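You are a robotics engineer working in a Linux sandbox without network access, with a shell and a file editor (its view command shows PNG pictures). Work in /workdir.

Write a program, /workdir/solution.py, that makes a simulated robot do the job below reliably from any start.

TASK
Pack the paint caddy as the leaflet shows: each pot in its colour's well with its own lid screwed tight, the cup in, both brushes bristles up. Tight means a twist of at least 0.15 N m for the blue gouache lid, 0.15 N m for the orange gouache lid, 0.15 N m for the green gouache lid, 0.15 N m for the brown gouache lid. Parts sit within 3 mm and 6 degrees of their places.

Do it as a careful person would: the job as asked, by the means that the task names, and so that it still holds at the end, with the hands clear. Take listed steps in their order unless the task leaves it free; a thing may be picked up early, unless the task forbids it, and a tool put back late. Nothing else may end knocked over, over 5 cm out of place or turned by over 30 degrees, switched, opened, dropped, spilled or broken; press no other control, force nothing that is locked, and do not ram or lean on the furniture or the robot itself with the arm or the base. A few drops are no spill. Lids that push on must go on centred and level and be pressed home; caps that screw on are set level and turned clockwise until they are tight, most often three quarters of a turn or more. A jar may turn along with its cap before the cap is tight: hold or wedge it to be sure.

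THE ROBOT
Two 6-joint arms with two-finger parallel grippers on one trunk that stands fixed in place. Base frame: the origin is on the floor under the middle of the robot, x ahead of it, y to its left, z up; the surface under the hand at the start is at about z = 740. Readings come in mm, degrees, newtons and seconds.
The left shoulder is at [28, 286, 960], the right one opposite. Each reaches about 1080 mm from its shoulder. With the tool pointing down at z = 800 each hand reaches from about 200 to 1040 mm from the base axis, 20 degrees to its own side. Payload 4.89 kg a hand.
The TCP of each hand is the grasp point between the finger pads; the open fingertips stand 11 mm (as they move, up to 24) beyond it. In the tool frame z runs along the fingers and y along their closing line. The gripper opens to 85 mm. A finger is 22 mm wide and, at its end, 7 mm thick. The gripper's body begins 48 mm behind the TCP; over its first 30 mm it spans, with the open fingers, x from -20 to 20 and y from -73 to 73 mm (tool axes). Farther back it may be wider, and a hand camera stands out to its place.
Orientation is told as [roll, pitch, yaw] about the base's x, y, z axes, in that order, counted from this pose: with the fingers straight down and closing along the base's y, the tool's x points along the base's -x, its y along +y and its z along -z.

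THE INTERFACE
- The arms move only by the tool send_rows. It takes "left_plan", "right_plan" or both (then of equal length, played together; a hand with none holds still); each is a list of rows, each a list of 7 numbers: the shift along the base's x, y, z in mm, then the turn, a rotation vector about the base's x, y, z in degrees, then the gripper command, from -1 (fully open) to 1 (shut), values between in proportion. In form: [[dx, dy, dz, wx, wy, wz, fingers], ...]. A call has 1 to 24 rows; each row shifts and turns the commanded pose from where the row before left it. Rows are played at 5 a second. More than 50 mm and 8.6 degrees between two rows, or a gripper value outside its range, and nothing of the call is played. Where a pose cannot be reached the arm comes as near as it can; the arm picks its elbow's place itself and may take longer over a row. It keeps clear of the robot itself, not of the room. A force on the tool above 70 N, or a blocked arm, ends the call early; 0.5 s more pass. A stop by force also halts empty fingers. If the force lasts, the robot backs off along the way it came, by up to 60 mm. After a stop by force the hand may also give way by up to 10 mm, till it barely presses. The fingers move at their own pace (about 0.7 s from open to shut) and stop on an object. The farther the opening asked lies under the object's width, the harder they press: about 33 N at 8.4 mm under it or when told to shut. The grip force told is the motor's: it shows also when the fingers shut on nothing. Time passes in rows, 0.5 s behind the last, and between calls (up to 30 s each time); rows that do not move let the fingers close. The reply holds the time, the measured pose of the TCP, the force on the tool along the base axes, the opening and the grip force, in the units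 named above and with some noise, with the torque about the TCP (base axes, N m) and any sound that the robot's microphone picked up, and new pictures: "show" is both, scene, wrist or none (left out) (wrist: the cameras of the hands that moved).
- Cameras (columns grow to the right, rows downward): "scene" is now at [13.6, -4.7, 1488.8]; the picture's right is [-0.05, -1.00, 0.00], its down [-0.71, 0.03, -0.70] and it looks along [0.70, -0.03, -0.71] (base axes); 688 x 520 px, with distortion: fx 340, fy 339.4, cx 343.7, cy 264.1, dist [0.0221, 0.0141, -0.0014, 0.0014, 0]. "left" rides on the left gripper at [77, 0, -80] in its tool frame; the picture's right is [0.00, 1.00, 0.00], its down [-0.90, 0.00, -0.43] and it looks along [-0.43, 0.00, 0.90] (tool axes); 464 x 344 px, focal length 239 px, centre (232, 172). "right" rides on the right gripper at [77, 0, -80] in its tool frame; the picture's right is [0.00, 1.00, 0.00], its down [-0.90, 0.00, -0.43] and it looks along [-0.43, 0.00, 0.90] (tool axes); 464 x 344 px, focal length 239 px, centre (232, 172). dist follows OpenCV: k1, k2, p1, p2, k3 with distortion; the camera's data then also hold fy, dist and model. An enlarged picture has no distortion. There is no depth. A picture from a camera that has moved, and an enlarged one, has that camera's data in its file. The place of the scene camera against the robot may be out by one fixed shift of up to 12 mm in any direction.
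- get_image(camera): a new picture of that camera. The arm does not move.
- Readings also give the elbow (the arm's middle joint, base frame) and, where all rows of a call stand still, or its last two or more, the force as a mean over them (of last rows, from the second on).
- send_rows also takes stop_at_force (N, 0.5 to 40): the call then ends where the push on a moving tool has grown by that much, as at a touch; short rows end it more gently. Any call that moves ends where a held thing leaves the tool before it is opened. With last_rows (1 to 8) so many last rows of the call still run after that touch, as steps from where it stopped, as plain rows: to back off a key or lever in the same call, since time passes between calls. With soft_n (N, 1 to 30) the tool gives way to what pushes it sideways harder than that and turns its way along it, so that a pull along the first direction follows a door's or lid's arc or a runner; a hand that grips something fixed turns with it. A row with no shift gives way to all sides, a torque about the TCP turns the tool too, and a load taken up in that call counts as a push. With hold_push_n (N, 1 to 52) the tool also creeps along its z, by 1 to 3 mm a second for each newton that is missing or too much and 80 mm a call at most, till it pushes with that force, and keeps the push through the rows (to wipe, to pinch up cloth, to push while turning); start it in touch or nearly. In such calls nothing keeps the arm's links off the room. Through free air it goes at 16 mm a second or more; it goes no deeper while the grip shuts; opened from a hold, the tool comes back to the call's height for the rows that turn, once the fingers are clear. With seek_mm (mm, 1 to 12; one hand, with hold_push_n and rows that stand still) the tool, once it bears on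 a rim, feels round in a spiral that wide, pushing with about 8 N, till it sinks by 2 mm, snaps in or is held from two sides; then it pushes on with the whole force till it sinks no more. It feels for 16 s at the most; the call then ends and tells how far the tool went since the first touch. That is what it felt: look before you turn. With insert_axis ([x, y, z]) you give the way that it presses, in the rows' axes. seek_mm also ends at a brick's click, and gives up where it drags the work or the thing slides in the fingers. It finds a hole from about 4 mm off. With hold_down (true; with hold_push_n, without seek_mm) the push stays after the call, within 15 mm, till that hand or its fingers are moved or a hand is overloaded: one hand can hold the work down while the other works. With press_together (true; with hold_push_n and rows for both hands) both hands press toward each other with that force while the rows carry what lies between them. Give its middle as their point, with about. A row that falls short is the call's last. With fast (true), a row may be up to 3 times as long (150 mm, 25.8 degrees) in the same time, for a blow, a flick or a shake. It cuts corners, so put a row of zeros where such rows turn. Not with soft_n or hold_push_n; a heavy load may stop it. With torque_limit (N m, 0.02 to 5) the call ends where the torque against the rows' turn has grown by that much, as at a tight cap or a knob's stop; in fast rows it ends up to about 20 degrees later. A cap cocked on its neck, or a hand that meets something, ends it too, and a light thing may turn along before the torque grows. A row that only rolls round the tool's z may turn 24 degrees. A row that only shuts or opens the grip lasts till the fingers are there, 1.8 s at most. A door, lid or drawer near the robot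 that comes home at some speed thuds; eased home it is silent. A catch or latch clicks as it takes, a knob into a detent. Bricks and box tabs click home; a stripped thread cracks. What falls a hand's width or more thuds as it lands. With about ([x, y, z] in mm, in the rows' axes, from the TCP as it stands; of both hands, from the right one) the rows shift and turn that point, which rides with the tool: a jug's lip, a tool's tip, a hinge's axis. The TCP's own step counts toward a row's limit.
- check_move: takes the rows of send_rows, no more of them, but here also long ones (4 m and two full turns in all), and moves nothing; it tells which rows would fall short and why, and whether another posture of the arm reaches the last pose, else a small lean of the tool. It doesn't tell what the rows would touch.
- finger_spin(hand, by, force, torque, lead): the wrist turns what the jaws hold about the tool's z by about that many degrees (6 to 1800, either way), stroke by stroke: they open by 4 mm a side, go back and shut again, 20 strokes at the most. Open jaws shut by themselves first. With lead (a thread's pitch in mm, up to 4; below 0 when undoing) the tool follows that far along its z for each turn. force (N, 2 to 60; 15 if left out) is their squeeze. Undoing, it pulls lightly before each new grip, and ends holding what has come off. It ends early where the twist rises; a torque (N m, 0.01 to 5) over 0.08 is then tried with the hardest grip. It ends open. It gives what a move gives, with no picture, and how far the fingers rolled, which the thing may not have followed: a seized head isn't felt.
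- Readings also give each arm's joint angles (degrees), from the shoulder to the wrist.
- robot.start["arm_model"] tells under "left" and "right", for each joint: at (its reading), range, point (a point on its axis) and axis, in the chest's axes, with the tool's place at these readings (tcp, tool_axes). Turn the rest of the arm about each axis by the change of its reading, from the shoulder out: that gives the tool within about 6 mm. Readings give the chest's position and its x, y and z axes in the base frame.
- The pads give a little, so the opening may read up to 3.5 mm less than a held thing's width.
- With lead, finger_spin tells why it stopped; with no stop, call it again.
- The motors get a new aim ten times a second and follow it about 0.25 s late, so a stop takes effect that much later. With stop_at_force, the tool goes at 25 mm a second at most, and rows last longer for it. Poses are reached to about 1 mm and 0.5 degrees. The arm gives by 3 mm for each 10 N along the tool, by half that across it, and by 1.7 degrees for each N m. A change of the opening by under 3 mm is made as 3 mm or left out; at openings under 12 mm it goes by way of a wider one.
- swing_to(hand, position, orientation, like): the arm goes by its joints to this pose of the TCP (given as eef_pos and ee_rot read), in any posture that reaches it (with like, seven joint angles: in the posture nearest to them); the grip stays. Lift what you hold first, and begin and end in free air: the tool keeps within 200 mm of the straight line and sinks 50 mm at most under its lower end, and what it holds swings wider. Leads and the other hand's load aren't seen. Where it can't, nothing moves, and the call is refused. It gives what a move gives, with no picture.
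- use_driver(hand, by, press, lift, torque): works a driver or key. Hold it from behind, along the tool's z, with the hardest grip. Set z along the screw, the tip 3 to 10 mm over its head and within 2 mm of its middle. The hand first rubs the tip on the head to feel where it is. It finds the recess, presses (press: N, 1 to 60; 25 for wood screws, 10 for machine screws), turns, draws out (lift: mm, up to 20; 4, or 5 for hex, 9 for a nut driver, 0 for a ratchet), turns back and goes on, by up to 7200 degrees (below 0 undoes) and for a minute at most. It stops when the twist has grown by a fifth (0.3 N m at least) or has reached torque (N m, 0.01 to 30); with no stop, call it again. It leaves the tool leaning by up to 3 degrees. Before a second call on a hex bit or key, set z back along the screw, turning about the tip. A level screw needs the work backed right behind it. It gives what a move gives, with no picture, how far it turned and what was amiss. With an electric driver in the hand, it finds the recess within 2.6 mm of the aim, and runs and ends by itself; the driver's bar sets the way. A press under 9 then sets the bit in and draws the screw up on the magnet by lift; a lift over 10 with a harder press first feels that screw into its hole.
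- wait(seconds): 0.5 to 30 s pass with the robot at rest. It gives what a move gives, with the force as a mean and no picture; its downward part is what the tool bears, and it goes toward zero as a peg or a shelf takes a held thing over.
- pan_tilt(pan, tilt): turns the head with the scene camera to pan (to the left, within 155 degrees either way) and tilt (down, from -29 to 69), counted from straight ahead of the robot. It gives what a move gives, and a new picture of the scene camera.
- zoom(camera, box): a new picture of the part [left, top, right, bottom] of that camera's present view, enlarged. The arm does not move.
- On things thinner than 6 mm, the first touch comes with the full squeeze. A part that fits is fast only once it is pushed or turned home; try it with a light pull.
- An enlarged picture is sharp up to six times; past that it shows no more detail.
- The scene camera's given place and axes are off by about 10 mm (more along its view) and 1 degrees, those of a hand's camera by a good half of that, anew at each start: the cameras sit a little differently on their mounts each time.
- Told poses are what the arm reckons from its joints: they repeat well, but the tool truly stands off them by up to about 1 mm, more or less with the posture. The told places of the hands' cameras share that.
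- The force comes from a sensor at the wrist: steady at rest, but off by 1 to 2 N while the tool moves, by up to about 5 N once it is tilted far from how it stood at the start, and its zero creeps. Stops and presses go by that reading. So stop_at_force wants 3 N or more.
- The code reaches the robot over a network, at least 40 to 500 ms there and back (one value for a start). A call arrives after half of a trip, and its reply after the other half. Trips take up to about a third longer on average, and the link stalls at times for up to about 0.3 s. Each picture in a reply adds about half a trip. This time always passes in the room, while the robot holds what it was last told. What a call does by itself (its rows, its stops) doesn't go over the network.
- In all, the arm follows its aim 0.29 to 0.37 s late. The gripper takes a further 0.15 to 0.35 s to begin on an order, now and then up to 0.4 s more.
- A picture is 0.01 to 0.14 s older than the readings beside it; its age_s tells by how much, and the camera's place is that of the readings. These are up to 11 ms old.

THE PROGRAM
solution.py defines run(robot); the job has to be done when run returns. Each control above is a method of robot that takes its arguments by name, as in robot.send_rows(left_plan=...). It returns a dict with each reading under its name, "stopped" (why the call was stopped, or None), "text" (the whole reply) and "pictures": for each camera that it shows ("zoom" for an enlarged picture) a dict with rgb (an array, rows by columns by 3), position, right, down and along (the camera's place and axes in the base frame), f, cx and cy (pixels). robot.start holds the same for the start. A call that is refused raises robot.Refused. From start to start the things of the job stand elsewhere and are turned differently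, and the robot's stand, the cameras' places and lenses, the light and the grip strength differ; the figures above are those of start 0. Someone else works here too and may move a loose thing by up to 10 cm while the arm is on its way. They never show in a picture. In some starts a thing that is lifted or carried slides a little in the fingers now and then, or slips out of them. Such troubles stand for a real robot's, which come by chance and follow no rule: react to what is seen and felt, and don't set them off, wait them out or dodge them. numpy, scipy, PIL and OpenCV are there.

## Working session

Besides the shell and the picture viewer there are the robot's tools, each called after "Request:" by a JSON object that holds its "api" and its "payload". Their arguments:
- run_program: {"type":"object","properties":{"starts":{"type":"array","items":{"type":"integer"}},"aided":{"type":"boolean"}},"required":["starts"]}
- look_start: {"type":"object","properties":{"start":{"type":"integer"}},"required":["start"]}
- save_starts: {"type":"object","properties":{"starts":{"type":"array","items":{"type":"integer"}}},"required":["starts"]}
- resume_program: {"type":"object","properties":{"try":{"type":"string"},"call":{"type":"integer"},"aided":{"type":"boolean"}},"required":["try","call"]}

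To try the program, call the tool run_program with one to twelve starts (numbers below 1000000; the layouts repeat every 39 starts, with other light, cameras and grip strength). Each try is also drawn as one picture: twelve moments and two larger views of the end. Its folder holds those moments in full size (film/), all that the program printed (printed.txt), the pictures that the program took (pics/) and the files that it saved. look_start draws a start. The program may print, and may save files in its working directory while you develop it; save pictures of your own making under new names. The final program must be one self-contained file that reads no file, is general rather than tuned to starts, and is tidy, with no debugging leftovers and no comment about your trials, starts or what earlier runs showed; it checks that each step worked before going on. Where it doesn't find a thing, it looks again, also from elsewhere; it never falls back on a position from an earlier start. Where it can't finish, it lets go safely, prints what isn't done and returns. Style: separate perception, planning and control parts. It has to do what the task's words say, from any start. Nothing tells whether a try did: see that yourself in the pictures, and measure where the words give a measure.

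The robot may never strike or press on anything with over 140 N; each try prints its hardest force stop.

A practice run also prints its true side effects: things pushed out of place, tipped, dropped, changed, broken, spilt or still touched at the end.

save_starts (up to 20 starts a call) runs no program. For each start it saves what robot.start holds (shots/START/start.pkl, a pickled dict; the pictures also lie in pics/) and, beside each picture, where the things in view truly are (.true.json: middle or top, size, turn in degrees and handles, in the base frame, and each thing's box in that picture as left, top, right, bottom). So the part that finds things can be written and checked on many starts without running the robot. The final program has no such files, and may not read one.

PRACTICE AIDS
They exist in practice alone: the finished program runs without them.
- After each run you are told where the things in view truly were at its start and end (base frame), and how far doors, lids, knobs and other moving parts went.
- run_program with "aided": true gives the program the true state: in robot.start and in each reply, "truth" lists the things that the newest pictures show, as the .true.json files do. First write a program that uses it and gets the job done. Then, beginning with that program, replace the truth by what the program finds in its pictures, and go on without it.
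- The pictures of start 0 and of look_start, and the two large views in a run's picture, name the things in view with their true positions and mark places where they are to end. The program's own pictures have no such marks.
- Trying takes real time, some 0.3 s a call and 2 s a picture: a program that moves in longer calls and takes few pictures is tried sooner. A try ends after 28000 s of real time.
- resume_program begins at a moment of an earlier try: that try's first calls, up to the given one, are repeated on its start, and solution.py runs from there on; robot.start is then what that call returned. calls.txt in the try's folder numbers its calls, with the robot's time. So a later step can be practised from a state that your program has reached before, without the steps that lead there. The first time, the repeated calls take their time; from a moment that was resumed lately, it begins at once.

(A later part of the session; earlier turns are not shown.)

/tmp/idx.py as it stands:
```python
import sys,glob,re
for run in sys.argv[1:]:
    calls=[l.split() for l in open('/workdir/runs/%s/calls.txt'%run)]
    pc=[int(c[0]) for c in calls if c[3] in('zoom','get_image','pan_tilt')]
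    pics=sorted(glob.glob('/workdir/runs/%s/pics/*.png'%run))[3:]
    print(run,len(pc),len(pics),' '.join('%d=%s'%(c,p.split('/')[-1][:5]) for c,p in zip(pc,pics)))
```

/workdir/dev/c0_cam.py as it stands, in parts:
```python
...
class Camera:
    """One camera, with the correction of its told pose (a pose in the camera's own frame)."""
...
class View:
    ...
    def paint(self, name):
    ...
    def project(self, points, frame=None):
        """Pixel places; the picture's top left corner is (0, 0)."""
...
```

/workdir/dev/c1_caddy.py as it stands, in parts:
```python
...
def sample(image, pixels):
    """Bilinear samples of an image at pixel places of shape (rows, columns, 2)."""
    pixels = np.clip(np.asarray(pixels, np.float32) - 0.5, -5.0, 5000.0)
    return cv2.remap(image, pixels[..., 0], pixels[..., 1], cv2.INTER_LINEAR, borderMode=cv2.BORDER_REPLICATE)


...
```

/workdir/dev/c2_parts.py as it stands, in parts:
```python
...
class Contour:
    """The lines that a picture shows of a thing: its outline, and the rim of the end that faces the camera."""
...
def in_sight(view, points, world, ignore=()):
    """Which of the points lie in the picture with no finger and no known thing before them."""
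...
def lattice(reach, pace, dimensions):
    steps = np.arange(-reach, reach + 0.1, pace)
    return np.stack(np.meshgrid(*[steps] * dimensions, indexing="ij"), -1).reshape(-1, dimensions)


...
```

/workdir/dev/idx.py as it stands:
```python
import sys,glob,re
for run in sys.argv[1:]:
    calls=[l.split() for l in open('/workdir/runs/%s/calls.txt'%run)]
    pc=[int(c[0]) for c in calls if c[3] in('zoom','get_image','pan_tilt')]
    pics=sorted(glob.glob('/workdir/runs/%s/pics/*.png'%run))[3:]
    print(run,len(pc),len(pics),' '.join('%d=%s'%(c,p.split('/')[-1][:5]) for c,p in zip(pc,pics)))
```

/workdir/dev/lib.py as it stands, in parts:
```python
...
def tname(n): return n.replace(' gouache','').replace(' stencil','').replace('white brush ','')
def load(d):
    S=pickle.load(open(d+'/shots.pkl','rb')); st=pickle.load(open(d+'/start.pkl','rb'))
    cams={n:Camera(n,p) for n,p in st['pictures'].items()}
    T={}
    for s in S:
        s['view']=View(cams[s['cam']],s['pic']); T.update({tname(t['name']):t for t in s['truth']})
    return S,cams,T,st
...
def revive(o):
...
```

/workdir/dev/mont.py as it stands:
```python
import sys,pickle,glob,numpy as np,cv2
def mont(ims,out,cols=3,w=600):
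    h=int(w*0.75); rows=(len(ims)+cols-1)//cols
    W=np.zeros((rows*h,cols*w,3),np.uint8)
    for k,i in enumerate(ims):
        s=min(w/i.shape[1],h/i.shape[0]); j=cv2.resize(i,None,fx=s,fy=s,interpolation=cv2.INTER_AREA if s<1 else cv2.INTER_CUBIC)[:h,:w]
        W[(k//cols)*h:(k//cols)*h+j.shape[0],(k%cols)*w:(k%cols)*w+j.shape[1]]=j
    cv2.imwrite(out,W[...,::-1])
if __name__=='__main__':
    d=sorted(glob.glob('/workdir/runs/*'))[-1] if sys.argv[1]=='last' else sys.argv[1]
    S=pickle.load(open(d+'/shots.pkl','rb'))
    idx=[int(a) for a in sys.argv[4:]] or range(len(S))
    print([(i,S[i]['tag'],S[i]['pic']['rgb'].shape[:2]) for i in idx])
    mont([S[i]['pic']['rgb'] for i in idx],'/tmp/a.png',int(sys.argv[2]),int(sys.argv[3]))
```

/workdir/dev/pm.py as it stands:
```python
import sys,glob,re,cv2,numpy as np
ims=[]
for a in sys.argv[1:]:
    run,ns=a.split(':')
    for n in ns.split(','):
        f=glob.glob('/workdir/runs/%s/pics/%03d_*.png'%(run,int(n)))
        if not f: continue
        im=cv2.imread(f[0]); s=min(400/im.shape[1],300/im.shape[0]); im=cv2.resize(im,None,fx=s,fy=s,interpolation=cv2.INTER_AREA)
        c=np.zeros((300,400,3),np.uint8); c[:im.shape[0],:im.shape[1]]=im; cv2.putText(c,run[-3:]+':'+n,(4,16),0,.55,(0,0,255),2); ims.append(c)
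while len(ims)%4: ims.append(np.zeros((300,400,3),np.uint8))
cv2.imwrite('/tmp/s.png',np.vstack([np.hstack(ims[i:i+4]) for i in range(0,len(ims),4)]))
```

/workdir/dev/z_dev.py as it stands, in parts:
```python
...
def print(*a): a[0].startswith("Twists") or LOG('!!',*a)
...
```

Request:
{"api": "run_program", "payload": {"starts": [459,460,461,462,463,464,465,466,467,438], "aided": false}}

```text
start 459: the program ran to its end; ended at 2050 s after 812 calls; force stops 0; side effects: none; picture: runs/036_start459/film.png
truly, at the start (base frame, mm): wooden paint caddy middle [787.0, -104.0, 758.0], turned -96.0 degrees; blue gouache pot middle [698.0, 165.0, 777.0], turned 31.0 degrees; orange gouache pot middle [612.0, 133.0, 765.0], turned -81.0 degrees; green gouache pot middle [636.0, -18.0, 765.0], turned 50.0 degrees; brown gouache pot middle [623.0, -192.0, 765.0], turned 157.0 degrees; white brush cup middle [845.0, 77.0, 775.0], turned 23.0 degrees; thick stencil brush middle [863.0, -315.0, 770.0], turned -90.0 degrees; thin stencil brush middle [863.0, -375.0, 768.0], turned -90.0 degrees; blue gouache lid middle [539.0, -266.0, 746.0], turned 71.0 degrees; orange gouache lid middle [697.0, -289.0, 758.0], turned 103.0 degrees; green gouache lid middle [925.0, -146.0, 746.0], turned 161.0 degrees; brown gouache lid middle [605.0, -352.0, 746.0], turned 45.0 degrees; paint pot ware board middle [817.0, 178.0, 746.0], turned -90.0 degrees; lid ware board middle [825.0, -410.0, 753.0], turned -90.0 degrees
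truly, at the end (base frame, mm): wooden paint caddy middle [789.0, -104.0, 758.0], turned -96.0 degrees; blue gouache pot middle [759.0, -23.0, 771.0], turned -69.0 degrees; orange gouache pot middle [837.0, -30.0, 771.0], turned -117.0 degrees; green gouache pot middle [742.0, -177.0, 771.0], turned 12.0 degrees; brown gouache pot middle [623.0, -192.0, 765.0], turned 157.0 degrees; white brush cup middle [828.0, -109.0, 769.0], turned 37.0 degrees; thick stencil brush middle [822.0, -169.0, 804.0], turned -72.0 degrees; thin stencil brush middle [818.0, -208.0, 804.0], turned -44.0 degrees; blue gouache lid middle [759.0, -23.0, 793.0], turned -180.0 degrees; orange gouache lid middle [697.0, -289.0, 758.0], turned 103.0 degrees; green gouache lid middle [742.0, -177.0, 793.0], turned -36.0 degrees; brown gouache lid middle [837.0, -31.0, 792.0], turned -114.0 degrees
Trouble: the orange pot is nowhere to be seen
Trouble: the orange pot is nowhere to be seen
Trouble: the orange pot is nowhere to be seen
Trouble: the fingers missed the blue lid
Not done: orange pot, orange lid
Twists (N m): brown lid 0.27, blue lid 0.28, green lid 0.28

start 460: the program ran to its end; ended at 892 s after 411 calls; force stops 0; side effects: none; picture: runs/036_start460/film.png
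truly, at the start (base frame, mm): wooden paint caddy middle [772.0, -71.0, 758.0], turned -89.0 degrees; blue gouache pot middle [716.0, 243.0, 777.0], turned 35.0 degrees; orange gouache pot middle [622.0, 62.0, 765.0], turned -87.0 degrees; green gouache pot middle [939.0, -25.0, 765.0], turned -164.0 degrees; brown gouache pot middle [631.0, -94.0, 765.0], turned -36.0 degrees; white brush cup middle [862.0, 109.0, 775.0], turned 4.0 degrees; thick stencil brush middle [863.0, -265.0, 770.0], turned -90.0 degrees; thin stencil brush middle [863.0, -325.0, 768.0], turned -90.0 degrees; blue gouache lid middle [555.0, -385.0, 746.0], turned 28.0 degrees; orange gouache lid middle [808.0, -561.0, 746.0], turned 139.0 degrees; green gouache lid middle [739.0, -333.0, 758.0], turned 31.0 degrees; brown gouache lid middle [902.0, -122.0, 746.0], turned -28.0 degrees; lid ware board middle [825.0, -360.0, 753.0], turned -90.0 degrees; paint pot ware board middle [825.0, 210.0, 746.0], turned -90.0 degrees
truly, at the end (base frame, mm): wooden paint caddy middle [772.0, -70.0, 758.0], turned -89.0 degrees; blue gouache pot middle [732.0, 8.0, 771.0], turned -32.0 degrees; orange gouache pot middle [733.0, -70.0, 771.0], turned -109.0 degrees; green gouache pot middle [734.0, -147.0, 771.0], turned -166.0 degrees; brown gouache pot middle [810.0, 9.0, 771.0], turned -43.0 degrees; white brush cup middle [812.0, -70.0, 769.0], turned -28.0 degrees; thick stencil brush middle [812.0, -130.0, 804.0], turned -74.0 degrees; thin stencil brush middle [812.0, -169.0, 804.0], turned -47.0 degrees; blue gouache lid middle [732.0, 8.0, 793.0], turned -159.0 degrees; orange gouache lid middle [733.0, -70.0, 793.0], turned 11.0 degrees; green gouache lid middle [734.0, -147.0, 793.0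], turned -149.0 degrees; brown gouache lid middle [810.0, 9.0, 793.0], turned 137.0 degrees
Trouble: the orange pot may not be where it seemed to be
Trouble: the right hand did not arrive (stopped in row 12 (right hand): the held thing left the tool; the commanded pose is now the measured one)
Trouble: the right hand did not arrive (stopped in row 11 (right hand): the held thing left the tool; the commanded pose is now the measured one)
The caddy is packed.
Twists (N m): brown lid 0.28, blue lid 0.28, orange lid 0.28, green lid 0.28

start 461: the program ran to its end; ended at 823 s after 367 calls; force stops 0; side effects: none; picture: runs/036_start461/film.png
truly, at the start (base frame, mm): wooden paint caddy middle [675.0, -75.0, 758.0], turned -90.0 degrees; blue gouache pot middle [524.0, 149.0, 765.0], turned -136.0 degrees; orange gouache pot middle [528.0, 257.0, 765.0], turned -30.0 degrees; green gouache pot middle [847.0, 33.0, 761.0], turned 0.0 degrees; brown gouache pot middle [803.0, 146.0, 777.0], turned 93.0 degrees; white brush cup middle [757.0, 279.0, 775.0], turned -82.0 degrees; thick stencil brush middle [763.0, -265.0, 770.0], turned -90.0 degrees; thin stencil brush middle [763.0, -325.0, 768.0], turned -90.0 degrees; blue gouache lid middle [820.0, -163.0, 746.0], turned -20.0 degrees; orange gouache lid middle [654.0, -501.0, 756.0], turned -120.0 degrees; green gouache lid middle [808.0, -31.0, 746.0], turned -7.0 degrees; brown gouache lid middle [448.0, -382.0, 746.0], turned -178.0 degrees; paint pot ware board middle [725.0, 210.0, 746.0], turned -90.0 degrees; lid ware board middle [725.0, -360.0, 753.0], turned -90.0 degrees
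truly, at the end (base frame, mm): wooden paint caddy middle [676.0, -74.0, 758.0], turned -90.0 degrees; blue gouache pot middle [637.0, 5.0, 771.0], turned -176.0 degrees; orange gouache pot middle [637.0, -73.0, 771.0], turned -88.0 degrees; green gouache pot middle [637.0, -150.0, 771.0], turned 148.0 degrees; brown gouache pot middle [716.0, 5.0, 771.0], turned 84.0 degrees; white brush cup middle [715.0, -74.0, 769.0], turned -142.0 degrees; thick stencil brush middle [715.0, -134.0, 804.0], turned -60.0 degrees; thin stencil brush middle [714.0, -175.0, 804.0], turned -30.0 degrees; blue gouache lid middle [637.0, 5.0, 793.0], turned 158.0 degrees; orange gouache lid middle [637.0, -73.0, 793.0], turned 100.0 degrees; green gouache lid middle [637.0, -150.0, 793.0], turned 153.0 degrees; brown gouache lid middle [716.0, 5.0, 793.0], turned 44.0 degrees
The caddy is packed.
Twists (N m): brown lid 0.28, blue lid 0.28, orange lid 0.28, green lid 0.28

start 462: the program ran to its end; ended at 860 s after 370 calls; force stops 0; side effects: none; picture: runs/036_start462/film.png
truly, at the start (base frame, mm): wooden paint caddy middle [685.0, -84.0, 758.0], turned -94.0 degrees; blue gouache pot middle [509.0, 184.0, 761.0], turned 88.0 degrees; orange gouache pot middle [714.0, 280.0, 777.0], turned -120.0 degrees; green gouache pot middle [818.0, 231.0, 777.0], turned -34.0 degrees; brown gouache pot middle [638.0, 242.0, 777.0], turned -126.0 degrees; white brush cup middle [836.0, 38.0, 763.0], turned -4.0 degrees; thick stencil brush middle [758.0, -283.0, 770.0], turned -91.0 degrees; thin stencil brush middle [757.0, -343.0, 768.0], turned -91.0 degrees; blue gouache lid middle [569.0, -510.0, 755.0], turned -77.0 degrees; orange gouache lid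 middle [765.0, -469.0, 758.0], turned -98.0 degrees; green gouache lid middle [837.0, -156.0, 746.0], turned -7.0 degrees; brown gouache lid middle [619.0, -298.0, 758.0], turned 169.0 degrees; paint pot ware board middle [720.0, 201.0, 746.0], turned -91.0 degrees; lid ware board middle [718.0, -377.0, 753.0], turned -91.0 degrees; paint caddy leaflet middle [990.0, -75.0, 873.0], turned -90.0 degrees
truly, at the end (base frame, mm): wooden paint caddy middle [686.0, -84.0, 758.0], turned -94.0 degrees; blue gouache pot middle [653.0, -2.0, 771.0], turned -115.0 degrees; orange gouache pot middle [648.0, -79.0, 771.0], turned 162.0 degrees; green gouache pot middle [641.0, -157.0, 771.0], turned -95.0 degrees; brown gouache pot middle [730.0, -8.0, 771.0], turned -177.0 degrees; white brush cup middle [725.0, -87.0, 769.0], turned -47.0 degrees; thick stencil brush middle [721.0, -146.0, 804.0], turned -60.0 degrees; thin stencil brush middle [716.0, -187.0, 804.0], turned -29.0 degrees; blue gouache lid middle [653.0, -2.0, 793.0], turned 170.0 degrees; orange gouache lid middle [648.0, -79.0, 793.0], turned 86.0 degrees; green gouache lid middle [641.0, -157.0, 793.0], turned 159.0 degrees; brown gouache lid middle [730.0, -8.0, 793.0], turned -15.0 degrees
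The caddy is packed.
Twists (N m): brown lid 0.28, blue lid 0.28, orange lid 0.28, green lid 0.28

start 463: the program ran to its end; ended at 762 s after 363 calls; force stops 0; side effects: none; picture: runs/036_start463/film.png
truly, at the start (base frame, mm): wooden paint caddy middle [839.0, -36.0, 758.0], turned -90.0 degrees; blue gouache pot middle [707.0, -28.0, 765.0], turned -4.0 degrees; orange gouache pot middle [682.0, 233.0, 765.0], turned 138.0 degrees; green gouache pot middle [782.0, 156.0, 777.0], turned -56.0 degrees; brown gouache pot middle [976.0, 132.0, 777.0], turned -39.0 degrees; white brush cup middle [951.0, 285.0, 775.0], turned -62.0 degrees; thick stencil brush middle [913.0, -215.0, 770.0], turned -90.0 degrees; thin stencil brush middle [913.0, -275.0, 768.0], turned -90.0 degrees; blue gouache lid middle [629.0, -152.0, 746.0], turned -104.0 degrees; orange gouache lid middle [779.0, -256.0, 758.0], turned 98.0 degrees; green gouache lid middle [983.0, -109.0, 746.0], turned -72.0 degrees; brown gouache lid middle [664.0, -242.0, 746.0], turned 126.0 degrees; paint pot ware board middle [875.0, 260.0, 746.0], turned -90.0 degrees; lid ware board middle [875.0, -310.0, 753.0], turned -90.0 degrees
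truly, at the end (base frame, mm): wooden paint caddy middle [840.0, -36.0, 758.0], turned -90.0 degrees; blue gouache pot middle [802.0, 41.0, 771.0], turned -16.0 degrees; orange gouache pot middle [801.0, -37.0, 771.0], turned 86.0 degrees; green gouache pot middle [800.0, -115.0, 771.0], turned -103.0 degrees; brown gouache pot middle [880.0, 43.0, 771.0], turned -59.0 degrees; white brush cup middle [879.0, -36.0, 769.0], turned -107.0 degrees; thick stencil brush middle [879.0, -96.0, 804.0], turned -75.0 degrees; thin stencil brush middle [879.0, -137.0, 804.0], turned -70.0 degrees; blue gouache lid middle [802.0, 41.0, 793.0], turned 68.0 degrees; orange gouache lid middle [801.0, -37.0, 793.0], turned -72.0 degrees; green gouache lid middle [800.0, -115.0, 793.0], turned 97.0 degrees; brown gouache lid middle [880.0, 43.0, 793.0], turned -53.0 degrees
The caddy is packed.
Twists (N m): brown lid 0.28, blue lid 0.28, orange lid 0.28, green lid 0.28

start 464: the program ran to its end; ended at 785 s after 399 calls; force stops 0; side effects: none; picture: runs/036_start464/film.png
truly, at the start (base frame, mm): wooden paint caddy middle [690.0, -71.0, 758.0], turned -95.0 degrees; blue gouache pot middle [542.0, -109.0, 765.0], turned -53.0 degrees; orange gouache pot middle [490.0, 306.0, 761.0], turned 92.0 degrees; green gouache pot middle [751.0, 266.0, 777.0], turned -111.0 degrees; brown gouache pot middle [659.0, 116.0, 777.0], turned -119.0 degrees; white brush cup middle [644.0, 310.0, 775.0], turned -39.0 degrees; thick stencil brush middle [763.0, -265.0, 770.0], turned -90.0 degrees; thin stencil brush middle [763.0, -325.0, 768.0], turned -90.0 degrees; blue gouache lid middle [473.0, -210.0, 746.0], turned 177.0 degrees; orange gouache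 lid middle [733.0, -432.0, 758.0], turned -45.0 degrees; green gouache lid middle [552.0, -311.0, 754.0], turned 89.0 degrees; brown gouache lid middle [622.0, -287.0, 758.0], turned -58.0 degrees; lid ware board middle [725.0, -360.0, 753.0], turned -90.0 degrees; paint pot ware board middle [705.0, 230.0, 746.0], turned -92.0 degrees
truly, at the end (base frame, mm): wooden paint caddy middle [691.0, -71.0, 758.0], turned -95.0 degrees; blue gouache pot middle [661.0, 11.0, 771.0], turned -46.0 degrees; orange gouache pot middle [654.0, -68.0, 771.0], turned -167.0 degrees; green gouache pot middle [646.0, -144.0, 771.0], turned 171.0 degrees; brown gouache pot middle [739.0, 4.0, 771.0], turned -131.0 degrees; white brush cup middle [731.0, -74.0, 769.0], turned -100.0 degrees; thick stencil brush middle [724.0, -134.0, 804.0], turned -60.0 degrees; thin stencil brush middle [721.0, -174.0, 804.0], turned -45.0 degrees; blue gouache lid middle [661.0, 11.0, 793.0], turned 4.0 degrees; orange gouache lid middle [654.0, -68.0, 793.0], turned 154.0 degrees; green gouache lid middle [646.0, -144.0, 793.0], turned -105.0 degrees; brown gouache lid middle [739.0, 4.0, 793.0], turned 131.0 degrees
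Trouble: the fingers missed the orange lid
The caddy is packed.
Twists (N m): brown lid 0.28, blue lid 0.28, orange lid 0.28, green lid 0.28

start 465: the program ran to its end; ended at 906 s after 395 calls; force stops 0; side effects: none; picture: runs/036_start465/film.png
truly, at the start (base frame, mm): wooden paint caddy middle [840.0, -32.0, 758.0], turned -88.0 degrees; blue gouache pot middle [718.0, 321.0, 777.0], turned -70.0 degrees; orange gouache pot middle [848.0, 161.0, 777.0], turned -177.0 degrees; green gouache pot middle [687.0, 111.0, 765.0], turned 148.0 degrees; brown gouache pot middle [910.0, 302.0, 777.0], turned -103.0 degrees; white brush cup middle [690.0, 251.0, 769.0], turned -4.0 degrees; thick stencil brush middle [913.0, -215.0, 770.0], turned -90.0 degrees; thin stencil brush middle [913.0, -275.0, 768.0], turned -90.0 degrees; blue gouache lid middle [795.0, -508.0, 746.0], turned -122.0 degrees; orange gouache lid middle [709.0, -357.0, 756.0], turned 121.0 degrees; green gouache lid middle [796.0, -282.0, 758.0], turned -135.0 degrees; brown gouache lid middle [926.0, -338.0, 758.0], turned -95.0 degrees; lid ware board middle [875.0, -310.0, 753.0], turned -90.0 degrees
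truly, at the end (base frame, mm): wooden paint caddy middle [841.0, -32.0, 758.0], turned -89.0 degrees; blue gouache pot middle [801.0, 46.0, 771.0], turned -111.0 degrees; orange gouache pot middle [804.0, -33.0, 771.0], turned 147.0 degrees; green gouache pot middle [805.0, -110.0, 771.0], turned 144.0 degrees; brown gouache pot middle [879.0, 48.0, 771.0], turned -131.0 degrees; white brush cup middle [881.0, -31.0, 769.0], turned 40.0 degrees; thick stencil brush middle [881.0, -90.0, 804.0], turned -75.0 degrees; thin stencil brush middle [882.0, -131.0, 804.0], turned -60.0 degrees; blue gouache lid middle [801.0, 46.0, 793.0], turned 122.0 degrees; orange gouache lid middle [804.0, -33.0, 793.0], turned -6.0 degrees; green gouache lid middle [805.0, -110.0, 793.0], turned 45.0 degrees; brown gouache lid middle [879.0, 48.0, 793.0], turned 76.0 degrees
Trouble: the fingers missed the green lid
The caddy is packed.
Twists (N m): brown lid 0.28, blue lid 0.28, orange lid 0.28, green lid 0.28

start 466: the program ran to its end; ended at 1096 s after 433 calls; force stops 0; side effects: none; picture: runs/036_start466/film.png
truly, at the start (base frame, mm): wooden paint caddy middle [821.0, -17.0, 758.0], turned -92.0 degrees; blue gouache pot middle [784.0, 316.0, 777.0], turned -39.0 degrees; orange gouache pot middle [681.0, 120.0, 765.0], turned 110.0 degrees; green gouache pot middle [844.0, 209.0, 777.0], turned -175.0 degrees; brown gouache pot middle [957.0, -92.0, 765.0], turned 173.0 degrees; white brush cup middle [992.0, 266.0, 775.0], turned -51.0 degrees; thick stencil brush middle [885.0, -214.0, 770.0], turned -86.0 degrees; thin stencil brush middle [889.0, -274.0, 768.0], turned -86.0 degrees; blue gouache lid middle [642.0, -96.0, 746.0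], turned -114.0 degrees; orange gouache lid middle [672.0, -215.0, 754.0], turned -51.0 degrees; green gouache lid middle [844.0, -458.0, 755.0], turned -48.0 degrees; brown gouache lid middle [688.0, -296.0, 757.0], turned 139.0 degrees; paint pot ware board middle [875.0, 260.0, 746.0], turned -90.0 degrees; lid ware board middle [853.0, -311.0, 753.0], turned -86.0 degrees
truly, at the end (base frame, mm): wooden paint caddy middle [822.0, -18.0, 758.0], turned -92.0 degrees; blue gouache pot middle [788.0, 62.0, 771.0], turned -15.0 degrees; orange gouache pot middle [784.0, -17.0, 771.0], turned 84.0 degrees; green gouache pot middle [781.0, -94.0, 771.0], turned 121.0 degrees; brown gouache pot middle [866.0, 58.0, 771.0], turned 166.0 degrees; white brush cup middle [861.0, -20.0, 769.0], turned -95.0 degrees; thick stencil brush middle [859.0, -80.0, 804.0], turned -75.0 degrees; thin stencil brush middle [857.0, -120.0, 804.0], turned -46.0 degrees; blue gouache lid middle [788.0, 62.0, 793.0], turned 76.0 degrees; orange gouache lid middle [784.0, -17.0, 793.0], turned 119.0 degrees; green gouache lid middle [781.0, -94.0, 793.0], turned -168.0 degrees; brown gouache lid middle [866.0, 58.0, 793.0], turned -72.0 degrees
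The caddy is packed.
Twists (N m): brown lid 0.28, blue lid 0.28, orange lid 0.28, green lid 0.28

start 467: the program ran to its end; ended at 726 s after 369 calls; force stops 0; side effects: none; picture: runs/036_start467/film.png
truly, at the start (base frame, mm): wooden paint caddy middle [775.0, -75.0, 758.0], turned -90.0 degrees; blue gouache pot middle [912.0, -45.0, 765.0], turned 45.0 degrees; orange gouache pot middle [951.0, 81.0, 777.0], turned -74.0 degrees; green gouache pot middle [713.0, 297.0, 777.0], turned 93.0 degrees; brown gouache pot middle [645.0, 34.0, 765.0], turned 162.0 degrees; white brush cup middle [851.0, 210.0, 775.0], turned 14.0 degrees; thick stencil brush middle [863.0, -265.0, 770.0], turned -90.0 degrees; thin stencil brush middle [863.0, -325.0, 768.0], turned -90.0 degrees; blue gouache lid middle [542.0, -161.0, 746.0], turned 52.0 degrees; orange gouache lid middle [662.0, -420.0, 757.0], turned -37.0 degrees; green gouache lid middle [895.0, -158.0, 746.0], turned 93.0 degrees; brown gouache lid middle [874.0, -460.0, 758.0], turned -90.0 degrees; paint pot ware board middle [825.0, 210.0, 746.0], turned -90.0 degrees; lid ware board middle [825.0, -360.0, 753.0], turned -90.0 degrees
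truly, at the end (base frame, mm): wooden paint caddy middle [776.0, -74.0, 758.0], turned -90.0 degrees; blue gouache pot middle [739.0, 5.0, 771.0], turned 22.0 degrees; orange gouache pot middle [739.0, -74.0, 771.0], turned -150.0 degrees; green gouache pot middle [738.0, -151.0, 771.0], turned 41.0 degrees; brown gouache pot middle [816.0, 5.0, 771.0], turned 127.0 degrees; white brush cup middle [816.0, -75.0, 769.0], turned -31.0 degrees; thick stencil brush middle [816.0, -134.0, 804.0], turned -65.0 degrees; thin stencil brush middle [815.0, -175.0, 804.0], turned -45.0 degrees; blue gouache lid middle [739.0, 5.0, 793.0], turned -146.0 degrees; orange gouache lid middle [739.0, -74.0, 793.0], turned 133.0 degrees; green gouache lid middle [738.0, -151.0, 793.0], turned -108.0 degrees; brown gouache lid middle [816.0, 5.0, 793.0], turned 102.0 degrees
The caddy is packed.
Twists (N m): brown lid 0.28, blue lid 0.28, orange lid 0.28, green lid 0.28

start 438: the program ran to its end; ended at 699 s after 340 calls; force stops 0; side effects: none; picture: runs/036_start438/film.png
truly, at the start (base frame, mm): wooden paint caddy middle [875.0, -75.0, 758.0], turned -90.0 degrees; blue gouache pot middle [861.0, 207.0, 777.0], turned -26.0 degrees; orange gouache pot middle [920.0, 274.0, 777.0], turned -74.0 degrees; green gouache pot middle [718.0, 141.0, 765.0], turned 107.0 degrees; brown gouache pot middle [1001.0, -31.0, 765.0], turned -151.0 degrees; white brush cup middle [1037.0, 213.0, 775.0], turned -88.0 degrees; thick stencil brush middle [963.0, -265.0, 770.0], turned -90.0 degrees; thin stencil brush middle [963.0, -325.0, 768.0], turned -90.0 degrees; blue gouache lid middle [716.0, -39.0, 746.0], turned -9.0 degrees; orange gouache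 lid middle [784.0, -327.0, 758.0], turned -94.0 degrees; green gouache lid middle [915.0, -499.0, 757.0], turned 169.0 degrees; brown gouache lid middle [671.0, -375.0, 746.0], turned 5.0 degrees; lid ware board middle [925.0, -360.0, 753.0], turned -90.0 degrees
truly, at the end (base frame, mm): wooden paint caddy middle [876.0, -74.0, 758.0], turned -90.0 degrees; blue gouache pot middle [838.0, 3.0, 771.0], turned -78.0 degrees; orange gouache pot middle [837.0, -75.0, 771.0], turned -146.0 degrees; green gouache pot middle [836.0, -151.0, 771.0], turned 100.0 degrees; brown gouache pot middle [1054.0, 34.0, 765.0], turned -152.0 degrees; white brush cup middle [914.0, -73.0, 769.0], turned -104.0 degrees; thick stencil brush middle [914.0, -135.0, 804.0], turned -70.0 degrees; thin stencil brush middle [914.0, -174.0, 804.0], turned -60.0 degrees; blue gouache lid middle [838.0, 3.0, 793.0], turned 156.0 degrees; orange gouache lid middle [837.0, -75.0, 793.0], turned 78.0 degrees; green gouache lid middle [836.0, -151.0, 793.0], turned 44.0 degrees; brown gouache lid middle [671.0, -375.0, 746.0], turned 5.0 degrees
Trouble: no grasp on the brown pot
Trouble: the brown pot may not be where it seemed to be
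Trouble: no grasp on the brown pot
Trouble: no grasp on the brown pot
Trouble: no grasp on the brown pot
Trouble: no grasp on the brown pot
Trouble: no grasp on the brown pot
Trouble: no grasp on the brown pot
Trouble: no grasp on the brown pot
Not done: brown pot, brown lid
Twists (N m): blue lid 0.28, orange lid 0.28, green lid 0.28
```

```bash
cd /workdir; python3 dev/idx.py 036_start459 | cut -c1-520; cat dev/c0_cam.py; cat dev/lib.py | head -80
```

```text
036_start459 321 321 3=004_s 4=005_z 5=006_z 6=007_z 7=008_z 8=009_z 9=010_z 10=011_z 11=012_z 13=015_l 15=018_l 17=021_l 20=025_r 22=028_r 24=030_r 26=033_z 27=034_z 28=035_z 29=036_z 30=037_z 31=038_z 32=039_z 33=040_z 34=042_z 35=043_z 36=044_z 37=045_z 38=047_z 39=048_z 40=049_z 41=050_z 43=053_z 49=061_r 54=067_z 56=070_z 57=071_z 58=072_z 59=073_z 60=074_z 62=077_z 68=084_r 74=092_z 76=094_z 77=096_z 78=097_z 79=098_z 80=099_z 81=100_z 83=103_l 86=107_l 88=110_z 90=112_r 93=116_r 95=118_z 97=121_l 100=125_r 1


# ======================================================================================
# Perception: cameras
# ======================================================================================

HAND_CAMERA = pose(np.column_stack([[0.0, 1.0, 0.0], unit([-0.9026, 0.0, -0.4305]), unit([-0.4305, 0.0, 0.9026])]),
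                   [77.0, 0.0, -80.0])


class Camera:
    """One camera, with the correction of its told pose (a pose in the camera's own frame)."""

    def __init__(self, name, picture):
        self.name, self.error, self.gains = name, np.eye(4), np.ones(3, np.float32)
        self.whole = View(self, picture)
        self.balance([self.whole])

    def balance(self, views):
        """Takes the colour cast out, by the colour of the table's top."""
        pixels = np.vstack([cv2.blur(v.rgb, (5, 5)).reshape(-1, 3) for v in views]).astype(np.float32) / 255.0
        table = pixels[paint_map(pixels[None] * self.gains, "table")[0] > 0.9]
        if len(table) > 2000:
            self.gains = (TABLE_COLOUR / np.median(table / table[:, 1:2], axis=0)).astype(np.float32)


class View:
    """A picture with the camera's pose and lens."""

    def __init__(self, camera, picture, hand=None):
        self.camera, self.rgb, self.hand = camera, np.asarray(picture["rgb"]), hand
        left, _, right = np.linalg.svd(np.column_stack([picture["right"], picture["down"], picture["along"]]))
        self.told = pose(left @ right, picture["position"])
        self.focal = np.array([picture["f"], picture.get("fy", picture["f"])], float)
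        self.centre = np.array([picture["cx"], picture["cy"]], float)
        self.dist = np.array(picture["dist"], float) if picture.get("dist") is not None else None
        self.size = np.array(self.rgb.shape[1::-1], float)
        self.tone = np.sqrt(self.rgb.astype(np.float32) / 255.0 + 0.02)
        self.maps = {}

    def paint(self, name):
        if name == "orange" and self.hand and self.hand.load:
            name = "shaded orange"
        key = (name, tuple(self.camera.gains))
        if key not in self.maps:
            smooth = cv2.GaussianBlur(self.rgb.astype(np.float32) / 255.0, (0, 0), 0.8)
            colours = (smooth if name == "yellow" else unclipped(smooth)) * self.camera.gains
            self.maps[key] = paint_map(colours * dimming(colours[::4, ::4]), name).astype(np.float32)
        return self.maps[key]

    @property
    def frame(self):
        return self.told @ self.camera.error

    def project(self, points, frame=None):
        """Pixel places; the picture's top left corner is (0, 0)."""
        frame = self.frame if frame is None else frame
        local = (np.asarray(points, float) - frame[:3, 3]) @ frame[:3, :3]
        plane = local[..., :2] / np.maximum(local[..., 2:], 1e-3)
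        if self.dist is not None:
            k1, k2, p1, p2, k3 = self.dist
            x, y = plane[..., 0], plane[..., 1]
            square = np.minimum(x * x + y * y, 4.0)
            gain = 1 + square * (k1 + square * (k2 + square * k3))
            plane = np.stack([x * gain + 2 * p1 * x * y + p2 * (square + 2 * x * x),
                              y * gain + p1 * (square + 2 * y * y) + 2 * p2 * x * y], -1)
        return self.centre + self.focal * plane

    def on_level(self, pixels, z):
        """Where the rays of these pixels meet a level plane (for pictures without distortion)."""
        plane = (np.asarray(pixels, float) - self.centre) / self.focal
        frame = self.frame
        rays = np.concatenate([plane, np.ones(plane.shape[:-1] + (1,))], -1) @ frame[:3, :3].T
        return frame[:3, 3] + rays * (z - frame[2, 3]) / np.minimum(rays[..., 2:], -1e-3)

    def scale(self, point):
        """Pixels for each millimetre at that point."""
        frame = self.frame
        return float(self.focal[0] / max((point - frame[:3, 3]) @ frame[:3, 2], 1.0))

    def inside(self, pixels, margin=1.0):
        return np.all((pixels >= margin) & (pixels <= self.size - margin), axis=-1)


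class Eyes:
    """Takes pictures, whole or enlarged round given points."""

    def __init__(self, robot):
        self.robot = robot
        self.cameras = {name: Camera(name, picture) for name, picture in robot.start["pictures"].items()}

    def aim_head(self, pan, tilt):
        camera = self.cameras["scene"]
        camera.whole = View(camera, self.robot.pan_tilt(pan=pan, tilt=tilt)["pictures"]["scene"])

    def whole(self, name, hand=None):
        return View(self.cameras[name], self.robot.get_image(camera=name)["pictures"][name], hand)

    def close_up(self, name, points, hand=None):
        camera = self.cameras[name]
        lens = camera.whole
        pixels = lens.project(points, hand.tool @ HAND_CAMERA @ camera.error if hand else None)
        lower, upper = pixels.min(0), pixels.max(0)
        size = lens.size * np.clip(((upper - lower) / lens.size).max(), 1 / 6, 1.0)
        corner = np.clip((lower + upper - size) / 2, 0.0, lens.size - size)
        box = [int(round(v)) for v in (*corner, *(corner + size))]
        return View(camera, self.robot.zoom(camera=name, box=box)["pictures"]["zoom"], hand)


def cube(centre, half):
    return np.asarray(centre, float) + np.array(
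        [[x, y, z] for x in (-1, 1) for y in (-1, 1) for z in (-1, 1)], float) * half
import glob,pickle,os,sys
exec(''.join(open(f).read() for f in sorted(glob.glob('/workdir/dev/[a-e]*_*.py'))))
sys.path.insert(0,'/workdir/dev')
from mont import mont
np.set_printoptions(precision=2,suppress=True,linewidth=220)
def tname(n): return n.replace(' gouache','').replace(' stencil','').replace('white brush ','')
def load(d):
    S=pickle.load(open(d+'/shots.pkl','rb')); st=pickle.load(open(d+'/start.pkl','rb'))
    cams={n:Camera(n,p) for n,p in st['pictures'].items()}
    T={}
    for s in S:
        s['view']=View(cams[s['cam']],s['pic']); T.update({tname(t['name']):t for t in s['truth']})
    return S,cams,T,st
DIRS=sorted(glob.glob('/workdir/runs/01[01]_start*'))
def true_world(T,f):
    W=World(); W.caddy=f
    W.boards=[Box(level_frame(*T[n]['centre'][:2],T[n]['yaw']+90),BOARD_SIZE) for n in T if 'board' in n]
    if len(W.boards)<2: b=T['thick brush']['centre']; W.boards=[Box(level_frame(b[0]-38,b[1]+dy,0),BOARD_SIZE) for dy in (-95,475)]
    W.far_wall=T['thick brush']['centre'][0]+310; W.leaflet_foot=np.array(T['thick brush']['centre'][:2])+[130,200]; W.right_wall=T['thick brush']['centre'][1]-440; W.front_edge=T['thick brush']['centre'][0]-430
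    return W
def prep(d):
    cal=pickle.load(open('/tmp/cal.pkl','rb'))
    S,cams,T,st=load(d); f=cal[d][1]
    for n,c in cams.items():
        c.error=cal[d][0][n]; c.balance([s['view'] for s in S if s['cam']==n and s['tag'] in('tile','calib')])
    for s in S:
        if s['cam']!='scene':
            r=s['state']; R=Rotation.from_euler('xyz',r[s['cam']+'_ee_rot'],degrees=True).as_matrix()@TOOL_DOWN
            s['view'].hand=HandState(pose(R,r[s['cam']+'_eef_pos']),r[s['cam']+'_width'],None)
    return S,cams,T,true_world(T,f)
def draw(v,things,k=1,W=None):
    im=cv2.resize(v.rgb,None,fx=k,fy=k,interpolation=cv2.INTER_CUBIC)
    for t in things:
        c=Contour(v,t,60); ok=in_sight(v,c.model,W,(t.name,)) if W else np.ones(len(c.model),bool)
        for p,o in zip(c.pixels,ok): cv2.circle(im,(int(p[0]*k),int(p[1]*k)),1,(255,0,255) if o else (0,255,255),-1)
    return im
import json
def layout(k,flip=1):
    st=pickle.load(open('/workdir/shots/%d/start.pkl'%k,'rb')); T={}
    for f in glob.glob('/workdir/shots/%d/pics/*.true.json'%k): T.update({tname(t['name']):t for t in json.load(open(f))['things']})
    c=T['wooden paint caddy']; W=true_world(T,level_frame(*c['centre'][:2],c['yaw'])); W.right_wall=T['thick brush']['centre'][1]-429; W.front_edge=T['thick brush']['centre'][0]-445
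    for n,t in T.items():
        if n not in PARTS: continue
        p=np.array(t['centre'])
        if 'brush' in n: a=[1,0,0]
        elif t['tilt']>80: a=heading(t['yaw']+90*flip)
        elif t['tilt']>3: b=min(W.boards,key=lambda b:abs(b.edge_distance(p))); a=turn(t['tilt']*np.cross(UP,b.outward(p)))@UP
        else: a=UP
        th=Thing(n,p,a)
        th=th.resting_on(762 if 'brush' in n else 740 if th.lowest<746 else 752); W.things[n]=th
    W.rack=rack_under(W.things['thick brush'])+rack_under(W.things['thin brush'])
    return st,W
ORDER=[c+' pot' for c in COLOURS]+[c+' lid' for c in COLOURS]+['cup','thick brush','thin brush']
def revive(o):
    if isinstance(o,dict):
        d={k:revive(v) for k,v in o.items() if k!='__c'}
        if '__c' not in o: return d
        c=globals()[o['__c']]
        if c is Thing: return Thing(d['name'],d['centre'],d['axis'])
        x=c.__new__(c); x.__dict__.update(d)
        if c is View: x.tone=np.sqrt(x.rgb.astype(np.float32)/255+0.02); x.maps={}
        return x
    if isinstance(o,list): return [revive(v) for v in o]
    return o
def shots(run):
    d=sorted(glob.glob("/workdir/runs/%s*"%run))[0]
    return [revive(pickle.loads(b)) for b in pickle.load(open(d+'/views.pkl','rb'))]
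def sheet(S,path,cols=4,w=460):
    ims=[]
    for s in S:
        v=s['view']; k=w/v.size[0]
        im=draw(v,[s['seen']] if s.get('seen') else [],k,s['world'])
        if s.get('thing') and not s.get('seen'):
            for p in Contour(v,s['thing'],40).pixels: cv2.circle(im,(int(p[0]*k),int(p[1]*k)),1,(255,0,0),-1)
        im=cv2.resize(im,(w,int(w*.75))); cv2.putText(im,'%d %s %s'%(s['n'],s['tag'],s['thing'].name if s.get('thing') else ''),(3,14),0,.5,(255,255,0),1); ims.append(im)
    while len(ims)%cols: ims.append(np.zeros_like(ims[0]))
    cv2.imwrite(path,np.vstack([np.hstack(ims[i:i+cols]) for i in range(0,len(ims),cols)])[...,::-1])
```

Request:
{"api": "save_starts", "payload": {"starts": [459,438]}}

```text
shots/459: start.pkl, pics/000_scene.true.json, pics/000_right.true.json, pics/000_left.true.json
shots/438: start.pkl, pics/000_scene.true.json, pics/000_right.true.json, pics/000_left.true.json
```

```bash
cd /workdir; python3 dev/pm.py 036_start459:34,35,36,37,38,39,40,42,43,53,61,67
```

```text
(no output)
```

View /tmp/s.png

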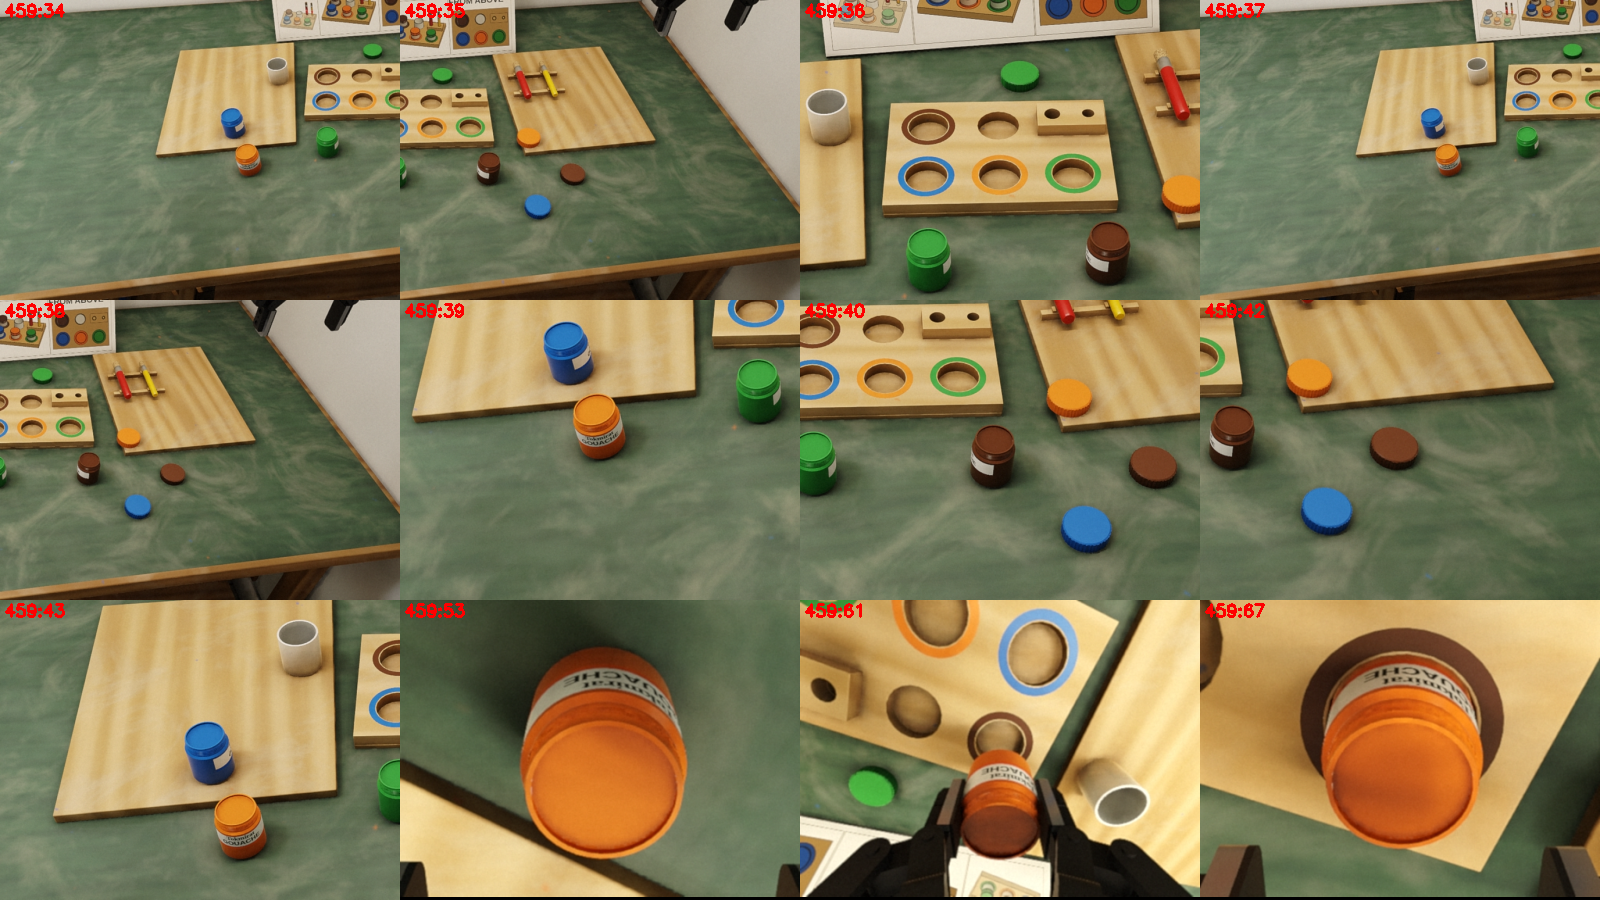

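```bash
cd /workdir/dev; cat > t50.py <<'EOF'
from lib import *
def share(v,t,W=None):
    lines=Contour(v,t,96); seen=in_sight(v,lines.model,W,(t.name,)) if W else np.ones(len(lines.model),bool)
    if seen.sum()<12: return np.nan
    m=v.project(t.centre); inner=m+np.array([.3,.55,.8])[:,None,None]*(lines.pixels[seen]-m)
    h=v.hand; v.hand=None; p=v.paint('orange'); v.hand=h
    return float(sample(p,inner).mean())
R={}
for d in sorted(glob.glob('/workdir/runs/0[23]*/views.pkl'))[-70:]:
    for b in pickle.load(open(d,'rb')):
        raw=pickle.loads(b); t=raw.get('seen')
        if not t or t['name'].split()[0] not in('brown','orange'): continue
        s=revive(raw); t=s['seen']; q=s['T'].get(t.name)
        if not q or np.linalg.norm(t.centre-q['centre'])>6: continue
        x=share(s['view'],t,s['world'])
        if x==x: R.setdefault((t.name,s['tag'],s['view'].camera.name=='scene'),[]).append((x,d.split('/')[-2],s['n']))
for k in sorted(R):
    v=sorted(R[k]); a=np.array([x[0] for x in v]); print(k,len(a),np.percentile(a,[0,5,50,95,100]),v[-1][1:] if 'brown' in k[0] else v[0][1:])
R={}
for d in sorted(glob.glob('/workdir/shots/*/')):
    st=pickle.load(open(d+'start.pkl','rb')); c=Camera('scene',st['pictures']['scene']); v=c.whole
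    tb=np.median(v.rgb[...,1][v.paint('table')>.9])/255
    for t in json.load(open(d+'pics/000_scene.true.json'))['things']:
        n=tname(t['name'])
        if n.split()[0] in('brown','orange') and 'box' in t:
            l,u,r,b=t['box']; g=lattice(.6,.15,2); g=g[np.linalg.norm(g,axis=1)<.62]
            R.setdefault(n,[]).append((float(sample(v.paint('orange'),(np.array([l+r,u+b])/2+g*[r-l,b-u]/2)[None]).mean()),d.split('/')[-2],round(tb,2)))
for k in sorted(R):
    v=sorted(R[k]); a=np.array([x[0] for x in v]); print(k,len(a),np.percentile(a,[0,5,10,50,95,100]),[x[1:] for x in (v[-3:] if 'brown' in k else v[:5])])
print(np.percentile([x[2] for x in R['brown pot']],[0,2,10,50,90,100]),[x for x in R['orange pot'] if x[1]=='459'])
EOF
OMP_NUM_THREADS=1 timeout 550 python3 t50.py
```

```text
('brown lid', 'examine', False) 18 [0. 0. 0. 0. 0.] ('023_start8', 142)
('brown lid', 'examine', True) 9 [0. 0. 0. 0. 0.] ('023_start8', 142)
('brown lid', 'held', False) 24 [0. 0. 0. 0. 0.] ('033_start364', 116)
('brown lid', 'is_at', False) 46 [0. 0. 0. 0. 0.] ('033_start364', 124)
('brown lid', 'is_at', True) 24 [0.   0.   0.   0.01 0.13] ('033_start307', 358)
('brown lid', 'look', False) 32 [0. 0. 0. 0. 0.] ('033_start364', 110)
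('brown pot', 'examine', False) 18 [0. 0. 0. 0. 0.] ('033_start331', 54)
('brown pot', 'examine', True) 9 [0. 0. 0. 0. 0.] ('033_start211', 124)
('brown pot', 'held', False) 30 [0. 0. 0. 0. 0.] ('033_start364', 46)
('brown pot', 'is_at', False) 25 [0. 0. 0. 0. 0.] ('033_start364', 51)
('brown pot', 'is_at', True) 1 [0. 0. 0. 0. 0.] ('021_start8', 1332)
('brown pot', 'look', False) 35 [0.   0.   0.   0.   0.01] ('023_start12', 40)
('orange lid', 'examine', False) 22 [0.1  0.14 0.9  1.   1.  ] ('024_start2', 382)
('orange lid', 'examine', True) 11 [0.7  0.73 0.91 0.99 1.  ] ('033_start208', 219)
('orange lid', 'held', False) 35 [0.   0.09 0.69 0.84 0.88] ('023_start12', 421)
('orange lid', 'is_at', False) 50 [0.16 0.37 0.89 1.   1.  ] ('020_start81', 271)
('orange lid', 'is_at', True) 24 [0.65 0.69 1.   1.   1.  ] ('024_start2', 559)
('orange lid', 'look', False) 39 [0.04 0.31 1.   1.   1.  ] ('033_start364', 205)
('orange pot', 'examine', False) 12 [0.69 0.76 0.93 0.96 0.97] ('023_start23', 93)
('orange pot', 'examine', True) 6 [0.46 0.48 0.69 0.99 1.  ] ('023_start23', 93)
('orange pot', 'held', False) 28 [0.01 0.16 0.41 0.58 0.65] ('023_start20', 185)
('orange pot', 'is_at', False) 24 [0.96 0.97 0.99 1.   1.  ] ('021_start0', 88)
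('orange pot', 'is_at', True) 1 [0.89 0.89 0.89 0.89 0.89] ('021_start8', 1335)
('orange pot', 'look', False) 33 [0.66 0.81 0.91 0.99 1.  ] ('023_start23', 95)
brown lid 121 [0. 0. 0. 0. 0. 0.] [('7', np.float64(0.41)), ('8', np.float64(0.42)), ('9', np.float64(0.5))]
brown pot 118 [0. 0. 0. 0. 0. 0.] [('7', np.float64(0.41)), ('8', np.float64(0.42)), ('9', np.float64(0.5))]
orange lid 120 [0.09 0.95 0.97 1.   1.   1.  ] [('310', np.float64(0.45)), ('349', np.float64(0.46)), ('319', np.float64(0.42)), ('31', np.float64(0.33)), ('357', np.float64(0.42))]
orange pot 117 [0.01 0.12 0.35 0.6  0.98 1.  ] [('327', np.float64(0.41)), ('315', np.float64(0.45)), ('438', np.float64(0.52)), ('26', np.float64(0.43)), ('341', np.float64(0.38))]
[0.32 0.33 0.37 0.43 0.49 0.56] [(0.5609292984008789, '459', np.float64(0.37))]
```

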